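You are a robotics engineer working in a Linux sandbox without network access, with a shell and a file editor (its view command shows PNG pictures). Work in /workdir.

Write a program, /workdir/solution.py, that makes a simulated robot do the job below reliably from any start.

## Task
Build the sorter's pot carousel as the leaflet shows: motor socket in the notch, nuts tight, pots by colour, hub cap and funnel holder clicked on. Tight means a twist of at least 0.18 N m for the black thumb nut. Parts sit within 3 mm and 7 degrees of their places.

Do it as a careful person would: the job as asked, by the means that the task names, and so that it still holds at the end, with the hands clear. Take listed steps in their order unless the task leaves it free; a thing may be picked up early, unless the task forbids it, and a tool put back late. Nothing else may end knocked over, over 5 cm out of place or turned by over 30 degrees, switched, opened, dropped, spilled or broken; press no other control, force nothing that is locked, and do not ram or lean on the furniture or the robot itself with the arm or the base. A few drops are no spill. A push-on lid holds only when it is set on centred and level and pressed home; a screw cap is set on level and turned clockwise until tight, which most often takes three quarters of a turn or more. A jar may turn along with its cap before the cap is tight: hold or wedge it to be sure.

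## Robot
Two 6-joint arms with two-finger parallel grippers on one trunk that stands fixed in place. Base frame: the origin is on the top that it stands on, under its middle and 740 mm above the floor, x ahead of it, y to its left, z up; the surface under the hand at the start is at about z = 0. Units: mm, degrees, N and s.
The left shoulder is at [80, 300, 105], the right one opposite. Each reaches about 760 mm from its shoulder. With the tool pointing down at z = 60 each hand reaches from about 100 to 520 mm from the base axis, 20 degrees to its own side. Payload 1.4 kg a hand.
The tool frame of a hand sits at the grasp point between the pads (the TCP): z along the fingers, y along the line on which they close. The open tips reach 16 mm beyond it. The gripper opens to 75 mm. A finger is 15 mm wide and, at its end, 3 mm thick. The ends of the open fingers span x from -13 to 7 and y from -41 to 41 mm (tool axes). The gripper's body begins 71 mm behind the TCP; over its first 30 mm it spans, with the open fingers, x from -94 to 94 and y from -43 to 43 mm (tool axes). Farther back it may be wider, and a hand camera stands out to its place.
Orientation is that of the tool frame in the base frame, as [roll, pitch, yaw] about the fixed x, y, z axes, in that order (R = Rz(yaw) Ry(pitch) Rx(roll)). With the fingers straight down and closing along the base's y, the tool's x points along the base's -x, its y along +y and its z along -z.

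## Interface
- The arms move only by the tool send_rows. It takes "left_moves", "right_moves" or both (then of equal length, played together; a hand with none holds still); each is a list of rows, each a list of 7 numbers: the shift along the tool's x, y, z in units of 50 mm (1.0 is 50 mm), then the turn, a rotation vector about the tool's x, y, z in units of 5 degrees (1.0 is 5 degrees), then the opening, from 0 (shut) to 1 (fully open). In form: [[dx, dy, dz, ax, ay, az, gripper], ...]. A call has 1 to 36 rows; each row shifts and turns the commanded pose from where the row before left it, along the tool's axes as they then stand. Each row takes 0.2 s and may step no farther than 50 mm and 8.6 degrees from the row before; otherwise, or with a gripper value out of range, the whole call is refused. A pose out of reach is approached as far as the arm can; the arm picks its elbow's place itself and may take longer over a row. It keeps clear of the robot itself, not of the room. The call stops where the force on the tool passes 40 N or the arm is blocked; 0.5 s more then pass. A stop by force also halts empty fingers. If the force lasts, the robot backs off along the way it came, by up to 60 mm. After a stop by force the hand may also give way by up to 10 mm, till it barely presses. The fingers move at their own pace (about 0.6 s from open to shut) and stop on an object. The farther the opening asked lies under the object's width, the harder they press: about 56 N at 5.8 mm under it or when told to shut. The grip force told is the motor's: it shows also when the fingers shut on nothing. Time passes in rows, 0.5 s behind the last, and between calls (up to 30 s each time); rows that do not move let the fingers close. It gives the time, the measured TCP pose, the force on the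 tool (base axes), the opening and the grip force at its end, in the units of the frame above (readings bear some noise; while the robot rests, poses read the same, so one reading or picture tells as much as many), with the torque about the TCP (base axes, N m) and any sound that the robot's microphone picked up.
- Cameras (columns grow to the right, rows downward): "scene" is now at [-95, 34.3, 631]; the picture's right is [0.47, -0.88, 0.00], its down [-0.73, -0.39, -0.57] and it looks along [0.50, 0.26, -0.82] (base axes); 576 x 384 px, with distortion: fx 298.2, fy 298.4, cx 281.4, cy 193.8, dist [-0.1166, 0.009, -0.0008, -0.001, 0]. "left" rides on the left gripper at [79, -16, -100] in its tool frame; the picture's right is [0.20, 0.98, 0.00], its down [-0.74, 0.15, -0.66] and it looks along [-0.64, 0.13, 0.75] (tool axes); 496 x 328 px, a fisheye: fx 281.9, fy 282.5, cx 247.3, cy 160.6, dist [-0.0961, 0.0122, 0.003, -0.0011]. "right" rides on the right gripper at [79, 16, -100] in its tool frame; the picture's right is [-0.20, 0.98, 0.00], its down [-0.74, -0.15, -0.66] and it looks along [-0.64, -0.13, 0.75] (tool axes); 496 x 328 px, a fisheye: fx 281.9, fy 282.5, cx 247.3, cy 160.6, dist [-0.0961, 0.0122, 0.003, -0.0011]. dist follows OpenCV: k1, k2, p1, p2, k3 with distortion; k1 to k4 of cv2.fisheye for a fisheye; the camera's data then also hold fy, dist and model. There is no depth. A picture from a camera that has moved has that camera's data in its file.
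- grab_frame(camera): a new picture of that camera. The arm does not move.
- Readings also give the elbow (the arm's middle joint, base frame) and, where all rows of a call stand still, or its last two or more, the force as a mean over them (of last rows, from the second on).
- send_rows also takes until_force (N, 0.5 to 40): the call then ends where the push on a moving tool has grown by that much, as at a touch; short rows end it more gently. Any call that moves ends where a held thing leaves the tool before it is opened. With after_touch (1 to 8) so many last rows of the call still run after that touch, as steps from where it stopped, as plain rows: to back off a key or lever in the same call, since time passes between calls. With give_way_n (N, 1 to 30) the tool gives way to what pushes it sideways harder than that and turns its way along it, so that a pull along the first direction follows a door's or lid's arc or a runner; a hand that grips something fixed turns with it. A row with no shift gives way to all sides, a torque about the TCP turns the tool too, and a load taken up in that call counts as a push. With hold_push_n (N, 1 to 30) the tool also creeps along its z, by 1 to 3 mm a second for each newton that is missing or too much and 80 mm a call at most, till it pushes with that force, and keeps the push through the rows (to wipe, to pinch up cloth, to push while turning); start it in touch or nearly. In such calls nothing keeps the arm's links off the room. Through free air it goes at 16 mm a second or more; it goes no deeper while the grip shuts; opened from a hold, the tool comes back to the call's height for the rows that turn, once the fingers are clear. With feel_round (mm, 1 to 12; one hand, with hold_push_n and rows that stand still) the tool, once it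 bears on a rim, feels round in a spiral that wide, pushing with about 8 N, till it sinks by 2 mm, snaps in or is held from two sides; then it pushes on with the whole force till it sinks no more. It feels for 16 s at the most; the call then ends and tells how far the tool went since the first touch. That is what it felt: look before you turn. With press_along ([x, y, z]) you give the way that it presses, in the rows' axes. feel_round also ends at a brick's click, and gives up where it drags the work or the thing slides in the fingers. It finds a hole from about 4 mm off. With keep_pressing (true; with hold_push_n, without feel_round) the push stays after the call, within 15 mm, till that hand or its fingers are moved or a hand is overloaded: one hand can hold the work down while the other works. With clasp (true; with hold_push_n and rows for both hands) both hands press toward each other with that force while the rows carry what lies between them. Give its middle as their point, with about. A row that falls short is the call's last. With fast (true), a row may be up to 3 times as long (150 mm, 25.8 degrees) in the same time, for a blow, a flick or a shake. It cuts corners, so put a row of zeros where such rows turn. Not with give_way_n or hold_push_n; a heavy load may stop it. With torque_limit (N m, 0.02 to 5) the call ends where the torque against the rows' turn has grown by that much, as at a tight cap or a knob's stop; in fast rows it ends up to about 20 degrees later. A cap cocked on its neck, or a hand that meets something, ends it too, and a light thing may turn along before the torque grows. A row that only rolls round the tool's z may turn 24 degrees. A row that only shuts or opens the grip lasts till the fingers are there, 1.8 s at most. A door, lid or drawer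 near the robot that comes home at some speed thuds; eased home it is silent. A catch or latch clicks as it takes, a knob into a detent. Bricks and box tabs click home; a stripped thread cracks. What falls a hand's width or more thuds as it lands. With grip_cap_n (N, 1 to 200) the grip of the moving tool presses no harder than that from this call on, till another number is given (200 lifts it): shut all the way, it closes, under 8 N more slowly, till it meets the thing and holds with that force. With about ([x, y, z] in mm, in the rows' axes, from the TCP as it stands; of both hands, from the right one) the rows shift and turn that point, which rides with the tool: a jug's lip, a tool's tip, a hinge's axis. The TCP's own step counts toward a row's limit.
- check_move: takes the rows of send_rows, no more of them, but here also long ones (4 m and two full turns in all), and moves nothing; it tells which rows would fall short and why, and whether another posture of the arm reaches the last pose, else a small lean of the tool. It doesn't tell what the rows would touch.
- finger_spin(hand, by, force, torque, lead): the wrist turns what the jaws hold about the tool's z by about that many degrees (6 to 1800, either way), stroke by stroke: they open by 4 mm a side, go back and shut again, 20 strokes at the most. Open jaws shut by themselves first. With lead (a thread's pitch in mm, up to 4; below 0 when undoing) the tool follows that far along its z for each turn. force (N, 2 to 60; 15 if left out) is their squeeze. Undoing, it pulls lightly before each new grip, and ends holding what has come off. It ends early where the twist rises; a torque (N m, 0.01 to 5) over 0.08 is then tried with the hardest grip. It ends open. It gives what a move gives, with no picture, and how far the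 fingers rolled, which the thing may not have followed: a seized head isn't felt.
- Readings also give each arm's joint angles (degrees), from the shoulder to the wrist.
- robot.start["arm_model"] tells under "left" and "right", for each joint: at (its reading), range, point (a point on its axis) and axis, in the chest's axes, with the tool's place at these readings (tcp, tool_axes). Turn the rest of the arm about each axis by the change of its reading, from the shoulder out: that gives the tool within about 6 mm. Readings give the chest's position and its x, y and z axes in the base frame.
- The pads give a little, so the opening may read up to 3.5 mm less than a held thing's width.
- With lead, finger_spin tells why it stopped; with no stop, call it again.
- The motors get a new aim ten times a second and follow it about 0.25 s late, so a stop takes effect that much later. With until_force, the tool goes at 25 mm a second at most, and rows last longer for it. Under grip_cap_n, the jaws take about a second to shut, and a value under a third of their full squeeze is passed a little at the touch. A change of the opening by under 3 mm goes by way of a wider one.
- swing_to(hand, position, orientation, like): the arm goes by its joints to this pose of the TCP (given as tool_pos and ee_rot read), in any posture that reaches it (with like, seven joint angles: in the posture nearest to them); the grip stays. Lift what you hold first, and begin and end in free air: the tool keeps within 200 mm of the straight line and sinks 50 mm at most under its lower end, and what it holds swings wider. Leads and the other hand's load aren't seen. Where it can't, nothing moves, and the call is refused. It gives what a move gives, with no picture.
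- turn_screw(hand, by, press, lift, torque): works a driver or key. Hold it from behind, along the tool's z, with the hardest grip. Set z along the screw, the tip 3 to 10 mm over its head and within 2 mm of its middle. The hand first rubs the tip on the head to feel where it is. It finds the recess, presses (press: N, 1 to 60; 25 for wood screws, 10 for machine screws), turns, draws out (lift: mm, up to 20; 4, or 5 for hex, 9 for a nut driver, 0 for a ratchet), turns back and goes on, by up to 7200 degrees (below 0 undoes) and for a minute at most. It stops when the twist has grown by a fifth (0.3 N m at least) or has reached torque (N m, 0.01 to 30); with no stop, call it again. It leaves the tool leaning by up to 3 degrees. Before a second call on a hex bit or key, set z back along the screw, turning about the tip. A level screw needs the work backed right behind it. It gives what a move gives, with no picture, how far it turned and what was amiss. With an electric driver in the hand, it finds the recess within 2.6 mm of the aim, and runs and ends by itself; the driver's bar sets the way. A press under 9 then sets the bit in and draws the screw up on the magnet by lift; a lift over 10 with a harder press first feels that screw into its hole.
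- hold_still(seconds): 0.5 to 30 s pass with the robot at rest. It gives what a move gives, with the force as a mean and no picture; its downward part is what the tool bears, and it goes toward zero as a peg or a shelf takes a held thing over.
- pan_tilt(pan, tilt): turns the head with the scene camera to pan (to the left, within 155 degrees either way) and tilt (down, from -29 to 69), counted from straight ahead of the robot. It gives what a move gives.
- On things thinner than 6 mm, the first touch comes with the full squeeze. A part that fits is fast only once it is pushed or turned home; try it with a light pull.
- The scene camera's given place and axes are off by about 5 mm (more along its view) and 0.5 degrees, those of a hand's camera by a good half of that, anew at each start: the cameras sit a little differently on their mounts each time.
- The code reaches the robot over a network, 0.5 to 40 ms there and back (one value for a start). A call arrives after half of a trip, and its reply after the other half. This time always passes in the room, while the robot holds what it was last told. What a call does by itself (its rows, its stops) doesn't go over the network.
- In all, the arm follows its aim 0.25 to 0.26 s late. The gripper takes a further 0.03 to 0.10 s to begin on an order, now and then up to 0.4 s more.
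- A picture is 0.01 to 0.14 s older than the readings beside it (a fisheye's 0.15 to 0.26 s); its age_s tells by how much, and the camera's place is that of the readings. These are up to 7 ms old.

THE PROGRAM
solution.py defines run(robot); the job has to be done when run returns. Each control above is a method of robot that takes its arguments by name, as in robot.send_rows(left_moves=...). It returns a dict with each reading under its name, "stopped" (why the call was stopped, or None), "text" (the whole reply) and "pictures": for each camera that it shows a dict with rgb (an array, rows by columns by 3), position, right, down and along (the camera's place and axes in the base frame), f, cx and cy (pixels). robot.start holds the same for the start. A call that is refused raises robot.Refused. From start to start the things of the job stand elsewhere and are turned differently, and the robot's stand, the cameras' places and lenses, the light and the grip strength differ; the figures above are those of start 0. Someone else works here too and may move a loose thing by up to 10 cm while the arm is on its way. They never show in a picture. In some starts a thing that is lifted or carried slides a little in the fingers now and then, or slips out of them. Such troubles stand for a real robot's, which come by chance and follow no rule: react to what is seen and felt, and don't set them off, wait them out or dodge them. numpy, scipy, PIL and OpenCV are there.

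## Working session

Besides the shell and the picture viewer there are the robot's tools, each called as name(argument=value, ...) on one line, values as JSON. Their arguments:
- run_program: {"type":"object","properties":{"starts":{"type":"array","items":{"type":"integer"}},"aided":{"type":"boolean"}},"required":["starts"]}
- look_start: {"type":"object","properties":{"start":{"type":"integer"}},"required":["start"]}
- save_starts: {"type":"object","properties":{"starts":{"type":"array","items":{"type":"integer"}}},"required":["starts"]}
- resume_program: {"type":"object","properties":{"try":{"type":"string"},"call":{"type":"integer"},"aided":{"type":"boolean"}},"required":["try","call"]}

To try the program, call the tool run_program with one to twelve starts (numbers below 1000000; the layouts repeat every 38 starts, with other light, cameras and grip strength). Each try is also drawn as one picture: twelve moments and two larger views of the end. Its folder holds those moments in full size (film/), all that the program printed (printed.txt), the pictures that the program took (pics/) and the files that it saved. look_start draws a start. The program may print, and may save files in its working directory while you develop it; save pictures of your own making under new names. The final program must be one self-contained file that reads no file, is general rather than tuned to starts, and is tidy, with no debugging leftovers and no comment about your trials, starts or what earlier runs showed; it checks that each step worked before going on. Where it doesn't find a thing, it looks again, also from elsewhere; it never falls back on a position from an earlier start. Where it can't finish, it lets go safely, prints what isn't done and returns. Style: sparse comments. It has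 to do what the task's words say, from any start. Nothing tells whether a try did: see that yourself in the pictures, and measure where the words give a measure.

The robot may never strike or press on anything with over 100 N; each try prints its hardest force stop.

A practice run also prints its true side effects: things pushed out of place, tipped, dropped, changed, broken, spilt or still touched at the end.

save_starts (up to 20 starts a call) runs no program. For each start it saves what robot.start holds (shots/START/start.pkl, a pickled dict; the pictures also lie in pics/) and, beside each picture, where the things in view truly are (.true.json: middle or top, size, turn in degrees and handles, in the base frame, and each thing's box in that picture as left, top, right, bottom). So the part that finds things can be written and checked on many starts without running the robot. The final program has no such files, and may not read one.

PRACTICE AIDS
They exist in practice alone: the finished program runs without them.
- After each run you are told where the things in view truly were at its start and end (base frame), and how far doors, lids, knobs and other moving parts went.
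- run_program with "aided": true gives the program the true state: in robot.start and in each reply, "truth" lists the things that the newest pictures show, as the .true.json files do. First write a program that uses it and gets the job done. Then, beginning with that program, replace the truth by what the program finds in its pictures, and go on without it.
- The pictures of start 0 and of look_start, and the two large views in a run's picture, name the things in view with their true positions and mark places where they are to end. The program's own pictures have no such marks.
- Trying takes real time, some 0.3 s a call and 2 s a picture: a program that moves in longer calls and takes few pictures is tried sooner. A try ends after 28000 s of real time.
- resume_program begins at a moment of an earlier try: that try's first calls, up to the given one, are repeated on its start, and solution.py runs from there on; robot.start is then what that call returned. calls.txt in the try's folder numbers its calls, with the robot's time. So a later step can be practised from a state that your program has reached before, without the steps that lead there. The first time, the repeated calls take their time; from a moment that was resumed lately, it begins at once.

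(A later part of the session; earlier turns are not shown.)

```bash
cd /workdir; cat prog/80_job.py
```

```text
# ---------------------------------------------------------------- picking, placing and the whole job

UP = np.array([0, 0, 1.0])
SEARCH = [(0, 0)] * 2 + [p[:2] for r, n in ((0.8, 4), (1.6, 6)) for p in ring(r, 0, n=n)]
STUD_SEARCH = [(0, 1.0), (0, -1.0), (1.8, 0), (-1.8, 0)] + [p[:2] for p in ring(2.7, 0, n=8)[[1, 5, 3, 7, 0, 4, 2, 6]]]
PUSHES = {'cap': Grip((0, 0, 16), 0, -2), 'holder': Grip((0, 0, 20), 13, -2)}
STEP = 7.5


class Job(Body):
    def __init__(self, robot):
        super().__init__(robot)
        self.done, self.barred, self.stops = [], [], 0
        self.failures = (Trouble, robot.Refused, ValueError, IndexError, cv2.error)

    def approach(self, part, hand, grasp, opening):
        """Brings the open fingers round a part, with a look at each stage. Tells whether it stayed in its place."""
        world = self.world
        self.park(OTHER[hand])
        self.arms[hand].opening = opening
        for back, rise in ((0, 75), (22, 0)):
            self.travel(hand, self.over(hand, world.pose(part) @ grasp, rise, back), settle=not rise)
            if part.parent is not None:
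                self.see_assembly(hand, part)
            elif not self.sight(hand, part):
                return False
        room = Room(world, hand, [part])
        q = room.joints(world.pose(part) @ grasp)
        if part.parent is None and (slack(q) < 0.5 or np.min(room.clearance(q, opening)) < -2):
            return False
        for limit in (1.5, 2.5, 4):
            self.reach(hand, world.pose(part) @ grasp)
            self.look(hand, part)
            miss = norm(untwist(world.between(part, hand)[0] @ inv(grasp))[:3])
            self.trace('round', miss)
            if miss < limit:
                return True
        raise Trouble(f'the fingers do not get round the {part.name}')

    def see_assembly(self, hand, *wanted):
        """Looks at some parts and at the base, which must be in its place if it is in sight."""
        world, base = self.world, self.world.parts['base']
        scores = self.look(hand, base, *wanted)
        built = [part for part in world.family(base) if part in scores]
        if max(scores[part] for part in built) < 0.6 and any(world.in_sight(self.view, part) for part in built):
            raise Lost(base)
        return scores

    def pick(self, part, hand, grip, grasp):
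        world, arm = self.world, self.arms[hand]
        if not self.approach(part, hand, grasp, min(grip.width + SPREAD, 75)):
            return False
        arm.grip(0)
        self.trace('gripped', world.opening[hand], grip.width)
        if not -4.5 < world.opening[hand] - grip.width < 0.3:
            arm.grip(min(grip.width + SPREAD, 75))
            raise Trouble(f'the fingers missed the {part.name}')
        world.attach(part, hand)
        world.loosen(part, (0.7, 1.5, 0.5, 1.5, 1, 1.5))
        world.centre(part, hand, grip.point)
        self.lift(hand, LIFT)
        self.see_held(hand)
        return True

    def lift(self, hand, rise):
        arm, room, tool = self.arms[hand], Room(self.world, hand), self.world.pose(hand)
        way = room.joints(shift(0, 0, np.linspace(0, rise, 2 + int(rise / 15))) @ tool)
        way = np.clip(arm.q + way[1:] - way[0], LOW + 2, HIGH - 2)
        if not arm.send(arm.glide(way[np.isfinite(way).all(1)], 0.5), rest=2):
            raise Trouble(f'the {hand} arm was stopped')

    def see_held(self, hand, scores=None):
        """Makes sure of how the held part sits, looking wider if it has slid."""
        part = self.world.held(hand)
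        if not (scores or self.look(hand, part))[part]:
            self.trace('slid?')
            self.world.see(self.view, part, 2.5 * SLID)

    def seat(self, part):
        """The part that carries this one, and the place on it."""
        parts, name = self.world.parts, sort_of(part)
        host = parts[{'turntable': 'motor', 'cap': 'turntable', 'pot': 'turntable', 'funnel': 'holder'}.get(name, 'base')]
        seat = inv(SEATS.get(host.name, np.eye(4))) @ SEATS[part.name]
        if name == 'pot':
            seat = rz(-90 * np.round(heading(self.world.between(parts['base'], host)[0]) / 90)) @ seat
        return host, seat

    def ease(self, hand, goals, rise):
        """The cost of setting the held part down at each of these poses."""
        room, part = Room(self.world, hand), self.world.held(hand)
        tool = goals @ inv(self.world.between(hand, part)[0])
        q = [room.joints(T) for T in (tool, shift(0, 0, rise) @ tool, tool @ shift(0, 0, -22))]
        cost = strain(q[0], 1) + 0.3 * strain(q[1], -4) + 0.1 * strain(q[2], -6)
        for k in range(3):
            ok = np.isfinite(cost)
            if ok.any():
                tips, rest = room.clearance(q[k][ok], min(self.world.opening[hand] + SPREAD, 75))
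                cost[ok] += squeeze(np.maximum(tips, 0.3 + np.minimum(tips + 2.5, 0)), rest) * (0.3 if k else 1)
        return cost

    def best_turn(self, part, hand, goal, rise):
        """Of the yaws that look alike, the one that suits the arm best."""
        turns = np.arange(0, 360, 360 // (part.kind.turns or 72))
        cost = self.ease(hand, goal @ rz(turns), rise)
        if not np.isfinite(cost.min()):
            raise Trouble(f'the {part.name} cannot be set down as it is held')
        if sort_of(part) == 'nut':
            cost = cost + 0.2 * sum(np.minimum(np.roll(cost, k), 4) for k in range(1, 13))
        return rz(turns[np.argmin(cost)])

    def set_down(self, part, hand, goal=None):
        """Puts the held part on the table: at the goal, or else wherever that is easiest."""
        world, arm = self.world, self.arms[hand]
        if goal is None:
            poses, _, extra = staging(world, Room(world, hand), part)
            cost = extra + self.ease(hand, poses, LIFT) + norm(poses[:, :3, 3] - world.pose(part)[:3, 3], axis=1) / 300
            goal = poses[np.argmin(cost)]
        goal = goal @ self.best_turn(part, hand, goal, LIFT)

        def tool(height):
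            return shift(0, 0, height) @ goal @ inv(world.between(hand, part)[0])

        self.travel(hand, self.over(hand, tool(10), 30))
        self.see_held(hand)
        self.reach(hand, tool(6), 2.5)
        arm.send(arm.glide([world.joints(hand, tool(-3))], 0.15), rest=2)
        T, doubts = lie(world, part, shift(*world.pose(part)[:2, 3] - goal[:2, 3], 0) @ goal)
        world.put(part, T, doubts * (0.4, 0.4, 1, 1, 1, 0.4))
        self.back_off(hand)
        part.sure &= part.name != 'funnel'
        self.sight(hand, part)

    def back_off(self, hand):
        world, arm = self.world, self.arms[hand]
        arm.opening = min(world.opening[hand] + SPREAD, 75) if arm.opening == 0 else arm.opening
        arm.send([arm.q + arm.sag(arm.q)], rest=4)
        arm.send(arm.glide([self.over(hand, world.pose(hand), 0, 22)], 0.4), rest=2)

    def aligned(self, part, hand, host, seat, height, aside=(0, 0)):
        """The tool pose that has the held part over its seat."""
        return self.world.pose(host) @ seat @ shift(*aside, height) @ inv(self.world.between(hand, part)[0])

    def misfit(self, part, hand, host, seat):
        """Looks how far the held part is from its seat."""
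        self.see_held(hand, self.see_assembly(hand, part, host))
        return untwist(inv(seat) @ self.world.between(host, part)[0])

    def dip(self, hand, tool, depth):
        """Comes to rest just over a tool pose, then sinks softly by the shoulder alone, which keeps the aim."""
        arm, q = self.arms[hand], self.world.joints(hand, tool)
        nod = np.eye(6)[1] / jacobian(hand, q, fk(hand, q)[:3, 3])[2, 1]
        if not arm.settle([q + 5 * nod], 0.4, 0.5):
            raise Trouble(f'the {hand} arm was stopped')
        lead = np.eye(6)[1] * (0.15 + 0.08 * abs(gravity(hand, q, 0)[1]))
        arm.send([arm.aim - k * nod + lead for k in np.linspace(3, 5 + depth, 4)], rest=2)

    def insert(self, part, hand, host, seat):
        """Lowers the held part through each place where it may catch, looking and trying aside until it passes."""
        job, gates = (part, hand, host, seat), GATES[sort_of(part)]
        for rise in (40, 8):
            self.travel(hand, self.over(hand, self.aligned(*job, gates[0] + 6), rise), settle=rise < 10)
            self.misfit(*job)
        if sort_of(part) == 'nut':
            return self.feel_stud(*job)
        depth = {'holder': 12, 'pot': 6.5}.get(sort_of(part), 8)
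        for gate in gates:
            for aside in SEARCH:
                self.dip(hand, self.aligned(*job, gate, aside), depth)
                error = self.misfit(*job)
                self.trace('gate', gate, aside, error)
                if error[2] < gate - min(0.42 * depth, 3.3):
                    break
            else:
                raise Trouble(f'the {part.name} does not go in')
        arm, centred = self.arms[hand], norm(self.world.between(part, hand)[0][:2, 3]) < 25
        arm.send(arm.glide([self.world.joints(hand, self.aligned(*job, 0))], 0.2), rest=1)
        if sort_of(part) not in ('pot', 'funnel'):  # these sit off the middle of what carries them, which a push would tip
            self.press(hand, self.aligned(*job, 0), self.world.pose(host) @ seat, 28 if part.name in PUSHES and centred else 5)

    def feel_stud(self, nut, hand, base, seat):
        """Sets the held nut on its stud with different aims, until the stud draws it to the same spot twice."""
        landings, centre, gate = [], np.zeros(2), GATES['nut'][0]
        for aside in STUD_SEARCH:
            aim = centre + aside
            self.dip(hand, self.aligned(nut, hand, base, seat, gate, aim), 7.5)
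            spot = self.misfit(nut, hand, base, seat)[:3]
            self.trace('gate', gate, aim, spot, centre)
            if 1 < spot[2] < 8.5:
                # The height on the stud is known, so it tells the error along the line of sight.
                landings.append((aim, spot))
                eye = (inv(seat) @ self.world.between(base, self.world.cameras[hand])[0])[:3, 3]
                centre = eye[:2] / eye[2] * (np.median([other[2] for _, other in landings]) - 5.8)
                if norm(spot[:2] - centre) < 2 and any(norm(spot - other) < 0.55 and norm(aim - was) > 1.5 for was, other in landings):
                    return
        raise Trouble(f'the {nut.name} does not go on its stud')

    def press(self, hand, tool, T, most):
        """Bears down at the origin of T, ever harder up to a force or until something clicks."""
        arm, q = self.arms[hand], self.world.joints(hand, tool)
        point = (fk(hand, q) @ inv(tool) @ T)[:3, 3]
        for force in np.linspace(0, most, 1 + int(np.ceil(most / 6)))[1:]:
            if self.world.sound == 'snap' and most > 6 or not arm.send(np.linspace(arm.aim, arm.pushing(q, point, -force * UP), 4)[1:], rest=2):
                break
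            self.trace('press', force, arm.miss(q), self.world.sound)
        arm.send(np.linspace(arm.aim, arm.pushing(q, point, -UP), 4)[1:], rest=1)

    def push_home(self, part):
        """Clicks a part on that sits in its place, with the finger tips."""
        world, push = self.world, PUSHES[part.name]
        grasps = Grasps(part, [push])
        cost = np.array([grasps.costs(Room(world, hand, [part], parked=True), world.pose(part), 5) for hand in world.hands])
        if not np.isfinite(cost.min()):
            raise Trouble(f'no hand can press the {part.name} home')
        h, k = np.unravel_index(np.argmin(cost), cost.shape)
        hand, tool = world.hands[h], shift(0, 0, 6 * abs(np.sin(np.radians(grasps.lean[k])))) @ grasps.pose[k]
        self.approach(part, hand, tool, push.width + 3.0)
        world.sound, seat = None, self.seat(part)[1]
        seat = seat @ rz(heading(inv(seat) @ world.between(part.parent, part)[0]))
        self.press(hand, world.pose(part.parent) @ seat @ shift(0, 0, -1) @ tool, world.pose(part) @ shift(*push.point), 28)
        if self.release(part, hand, part.parent, seat) > 0.8 and world.sound != 'snap':
            raise Trouble(f'the {part.name} does not click')

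    def release(self, part, hand, host, seat):
        """Lets go and checks, in doubt also from elsewhere, that the part sits in its place. Gives its height over it."""
        world = self.world
        proud = GATES[part.name][0] - 7 if part.name in PUSHES and world.sound != 'snap' else 0
        high, askew, tip = (2.5, 3.6, 4) if sort_of(part) == 'pot' else (4.5 + proud, 6.5, 1.5)
        world.attach(part, host)
        world.loosen(part, (1, 1, 1.5 + proud / 2, tip, tip, 1.5))
        world.tie(host, part, seat, (2, 2, 2 + proud, 3, 3, 3))
        self.back_off(hand)
        eyes = []
        for _ in range(3):
            if eyes:
                hand = self.behold(self.middle(part), lambda eye: np.minimum(norm(eye[:, None] - eyes, axis=2).min(1) / 40, 4), 70)
            seen = self.see_assembly(hand, part)[part]
            eyes.append(world.pose(world.cameras[hand])[:3, 3])
            error = untwist(inv(seat) @ world.between(host, part)[0])
            self.trace('released', seen, error)
            turn = abs(error[5]) if part.kind.turns else 0
            if seen and norm(error[:2]) < 3 and error[2] < high and max(norm(error[3:5]), turn) < askew:
                world.tie(host, part, seat, (0.6, 0.6, 0.2 + 2 * proud, 0.2, 0.2, 1.2))
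                return error[2]
            world.loosen(part, (2, 2, 2, 4, 4, 4))
            world.loosen(world.parts['base'], (2, 2, 0.1, 0.1, 0.1, 2))
        world.attach(part, None)
        raise Trouble(f'the {part.name} does not sit in its place')

    def free_turns(self, nut, hand, tool):
        """Which of these tool poses round a nut, given from its seat, are clear at both ends of its thread."""
        room, free = Room(self.world, hand, [nut], parked=True), np.ones(len(tool), bool)
        for height in (0, 6):
            q = room.joints(self.world.pose(self.world.parts['base']) @ SEATS[nut.name] @ shift(0, 0, height) @ tool)
            free &= np.isfinite(strain(q)) & (slack(q) > 5) & (np.abs(q[:, 4] - 90) < 55)
            for opening in (25, 37):
                if free.any():
                    tips, rest = room.clearance(q[free], opening)
                    free[free] = (tips > 1.5) & (rest > 5)
        return free

    def stroke(self, nut, hand):
        """The worth of the best clockwise stroke that a hand can make round a nut, and its tool poses from the seat."""
        best = (0.0, None)
        for lean in (0, 6, -6, 12, -12, 18, 24, 30, 36):
            tool = nut.kind.grips[0].pose(np.arange(360, 0, -STEP), lean)
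            free = np.tile(self.free_turns(nut, hand, tool), 2)
            runs = [np.argmin(np.r_[free[k:k + 19], False]) for k in range(len(tool))]
            k = int(np.argmax(runs))
            worth = runs[k] * STEP / (1 + abs(lean) / 25)
            if runs[k] > 3 and worth > best[0]:
                best = worth, np.roll(tool, -k, 0)[:runs[k]]
        return best

    def sweep(self, hand, opening, poses, **options):
        """Sets the fingers, then goes through tool poses that lie a step apart."""
        arm, way = self.arms[hand], np.array([self.world.joints(hand, T) for T in poses])
        lead = 0.8 * FRICTION * np.clip(np.diff([arm.q, *way], axis=0) / 0.2, -1, 1)
        first, arm.opening = [arm.aim] * (opening != arm.opening), opening
        return arm.send(first + [q + arm.sag(q) + d for q, d in zip(way, lead)], rest=1, **options)

    def start_nut(self, nut, hand):
        """Gives a nut that is held on its stud the first turn."""
        world, base = self.world, self.world.parts['base']
        now = inv(SEATS[nut.name]) @ world.between(base, nut)[0]
        tool = rz(heading(now) - STEP * np.arange(1, 13)) @ inv(world.between(hand, nut)[0])
        count = np.argmin(np.r_[self.free_turns(nut, hand, tool), False])
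        if count:
            self.sweep(hand, 0, world.pose(base) @ SEATS[nut.name] @ shift(0, 0, now[2, 3] - 2) @ tool[:count])
        self.trace('started', count)

    def whirl(self, hand, poses, most):
        """Quick strokes through the poses and back, up to so many degrees. Gives the degrees, or 0 if it was stopped."""
        arm, span = self.arms[hand], (len(poses) - 1) * STEP
        way = np.array([self.world.joints(hand, T) for T in poses])
        way = np.array([np.interp(np.linspace(0, span, 1 + len(way) // 2), STEP * np.arange(len(way)), q) for q in way.T]).T
        aims, lead = way + [arm.sag(q) for q in way], 0.8 * FRICTION * np.clip(np.gradient(way, axis=0) / 0.4, -1, 1)
        count = int(np.clip(most / span, 1, 17 // len(way)))
        rows, openings = [*aims + lead, *(aims - lead)[::-1]] * count, [37] + ([21.5] * len(way) + [37] * len(way)) * count
        return count * span * arm.send(rows, 1, openings[:len(rows)], fast=True, torque_limit=0.3)

    def tighten(self, nut):
        """Turns a nut down in strokes, quick ones first, until the twist stops the hand twice in a row."""
        world, base, seat = self.world, self.world.parts['base'], SEATS[nut.name]
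        plans = {hand: self.stroke(nut, hand) for hand in world.hands}
        hand = max(plans, key=lambda h: plans[h][0] * (1.4 if h == self.view.camera else 1))
        arm, tool = self.arms[hand], plans[hand][1]
        if tool is None:
            raise Trouble(f'no hand can turn the {nut.name}')
        self.trace('stroke', hand, len(tool) * STEP, plans[hand][0])
        world.attach(nut, base, -heading(world.between(base, nut)[0]))
        self.approach(nut, hand, tool[0], 37)
        stops = 0
        for count in range(45):
            height = max((inv(seat) @ world.between(base, nut)[0])[2, 3], 0)
            poses = world.pose(base) @ seat @ shift(0, 0, height - 0.3) @ tool
            if count % 4 == 3 and not arm.adrift:
                arm.swing(arm.aim)
            turned = self.whirl(hand, poses, (height - 0.5) * 360) if height > 0.8 and not arm.adrift else None
            if not turned:
                if arm.adrift:
                    self.sweep(hand, 37, poses[:self.nearest(hand, poses) + 1][::-1])
                    arm.swing(arm.aim)
                through = self.sweep(hand, 0, poses[1:], torque_limit=0.25)
                stopped, gripped = not through and 'torque' in str(arm.reply['stopped']), world.opening[hand]
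                at = self.nearest(hand, poses)
                turned, stops = at * STEP, (stops + 1) * (stopped and height < 1)
                self.trace('turn', at, height, world.opening[hand], arm.reply[hand + '_ft_torque'])
                self.sweep(hand, 37, poses[:at + 1][::-1] if stops < 2 else poses[at:at + 1])
                if abs(gripped - 24.5) > 3.5:
                    raise Trouble(f'the fingers missed the {nut.name}')
            world.put(nut, seat @ shift(0, 0, max(height - turned / 360, 0)), (0.1, 0.1, 0.3, 0.1, 0.1, 0.1), base)
            world.loosen(base, (1, 1, 0.02, 0.02, 0.02, 1))
            world.loosen(world.parts['plate'], (0.3, 0.3, 0.02, 0.02, 0.02, 0.3))
            if stops == 2:
                self.back_off(hand)
                self.see_assembly(hand, nut)
                self.trace('tight', untwist(inv(seat) @ world.between(base, nut)[0]))
                return
            if turned > 60 or stops or count % 3 == 0:
                self.see_assembly(hand, nut)
                self.trace('whirled', turned, height, untwist(inv(seat) @ world.between(base, nut)[0])[2], untwist(world.pose(base))[[0, 1, 5]], untwist(inv(tool[0]) @ world.between(nut, hand)[0]))
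        raise Trouble(f'the {nut.name} does not get tight')

    def nearest(self, hand, poses):
        return int(np.argmin(norm(poses[:, :3, :3] - self.world.pose(hand)[:3, :3], axis=(1, 2))))

    def advance(self, part):
        """Takes the next step toward having a part mounted. Tells whether it is done."""
        world, base = self.world, self.world.parts['base']
        for thing in (base, part):
            if thing.T is None:
                self.locate(thing)
        host, seat = self.seat(part)
        if part.parent is host:
            (self.tighten if sort_of(part) == 'nut' else self.push_home)(part)
            return True
        if part.parent not in SIDE:
            if not part.sure and part.name in ('motor', 'funnel'):
                self.inspect(part)
            hand, grip, grasp, stop = next_leg(world, part, world.pose(host) @ seat, self.barred, 5 * 2 ** self.stops)
            self.trace('leg', part.name, hand, stop is not None)
            self.barred.append((hand, world.pose(part) @ grasp))
            if not self.pick(part, hand, grip, grasp):
                self.barred.pop()
                return False
            if stop is not None:
                self.set_down(part, hand, stop)
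                self.barred, self.stops = [], self.stops + 1
                return False
        hand = part.parent
        seat = seat @ self.best_turn(part, hand, world.pose(host) @ seat, GATES[sort_of(part)][0] + 6)
        if part.name in PUSHES:
            world.sound = None
        self.insert(part, hand, host, seat)
        if sort_of(part) == 'nut':
            self.start_nut(part, hand)
            seat = seat @ shift(0, 0, 5.5)
        self.release(part, hand, host, seat)
        return sort_of(part) != 'nut' and (world.sound == 'snap' or part.name not in PUSHES)

    def recover(self, trouble):
        """Frees the hands after some trouble, and finds again what is lost."""
        world = self.world
        for hand in world.hands:
            part = world.held(hand)
            if part:
                self.lift(hand, 30)
                if not isinstance(trouble, Lost):
                    self.set_down(part, hand)
            elif np.min(Room(world, hand).clearance(self.arms[hand].q, self.spread(hand))) < 8:
                self.back_off(hand)
        if isinstance(trouble, Lost):
            hand = self.view.camera
            self.lift(hand, 50)
            self.look(hand)
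            trouble.part.sure = False
            if not find(world, [self.view], trouble.part, self.middle(trouble.part)):
                self.locate(trouble.part)

    def mount(self, part):
        """Works on a part until it is mounted, or gives up with the last trouble."""
        trouble, troubles = None, []
        self.barred, self.stops, self.world.berth = [], 0, 0
        for _ in range(18):
            try:
                if trouble:
                    self.recover(trouble)
                    if troubles.count(str(trouble)) == 2 and part.parent is None and part.T is not None:
                        self.inspect(part)
                    trouble = None
                if self.advance(part):
                    return
            except self.failures as error:
                self.trace('TROUBLE', error)
                trouble = error
                troubles.append(str(error))
                if troubles.count(str(error)) > (1 if 'nowhere' in str(error) else 4):
                    break
        raise Trouble(f'the {part.name} could not be mounted ({troubles[-1] if troubles else "it takes too many steps"})')

    def build(self):
        for hand, arm in self.arms.items():
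            self.shake_off(hand)
            if hand in self.world.hands and self.world.pose(hand)[2, 3] < 170:
                arm.swing(arm.q + (0, -6, -10, -3, 0, 0))
        self.survey()
        for name in SEATS:
            self.mark(name)
            self.mount(self.world.parts[name])
            if self.world.sound == 'pop':
                self.mount(self.world.parts['holder' if 'holder' in self.done else 'cap'])
            self.done.append(name)
        self.mark('end')

    def leave(self, hand):
        """Puts down what the hand still holds and takes it out of the way."""
        part = self.world.held(hand)
        try:
            if part:
                self.set_down(part, hand)
            self.park(hand)
        except self.failures as error:
            print(f'The {hand} hand is not parked: {error}.')


def run(robot):
    job = Job(robot)
    try:
        job.build()
    except job.failures as error:
        print(f'Stopped: {error}.')
    for hand in job.world.hands:
        job.leave(hand)
    missing = [name for name in SEATS if name not in job.done]
    print(f'Not done: {", ".join(missing)}.' if missing else 'The carousel is built.')
```

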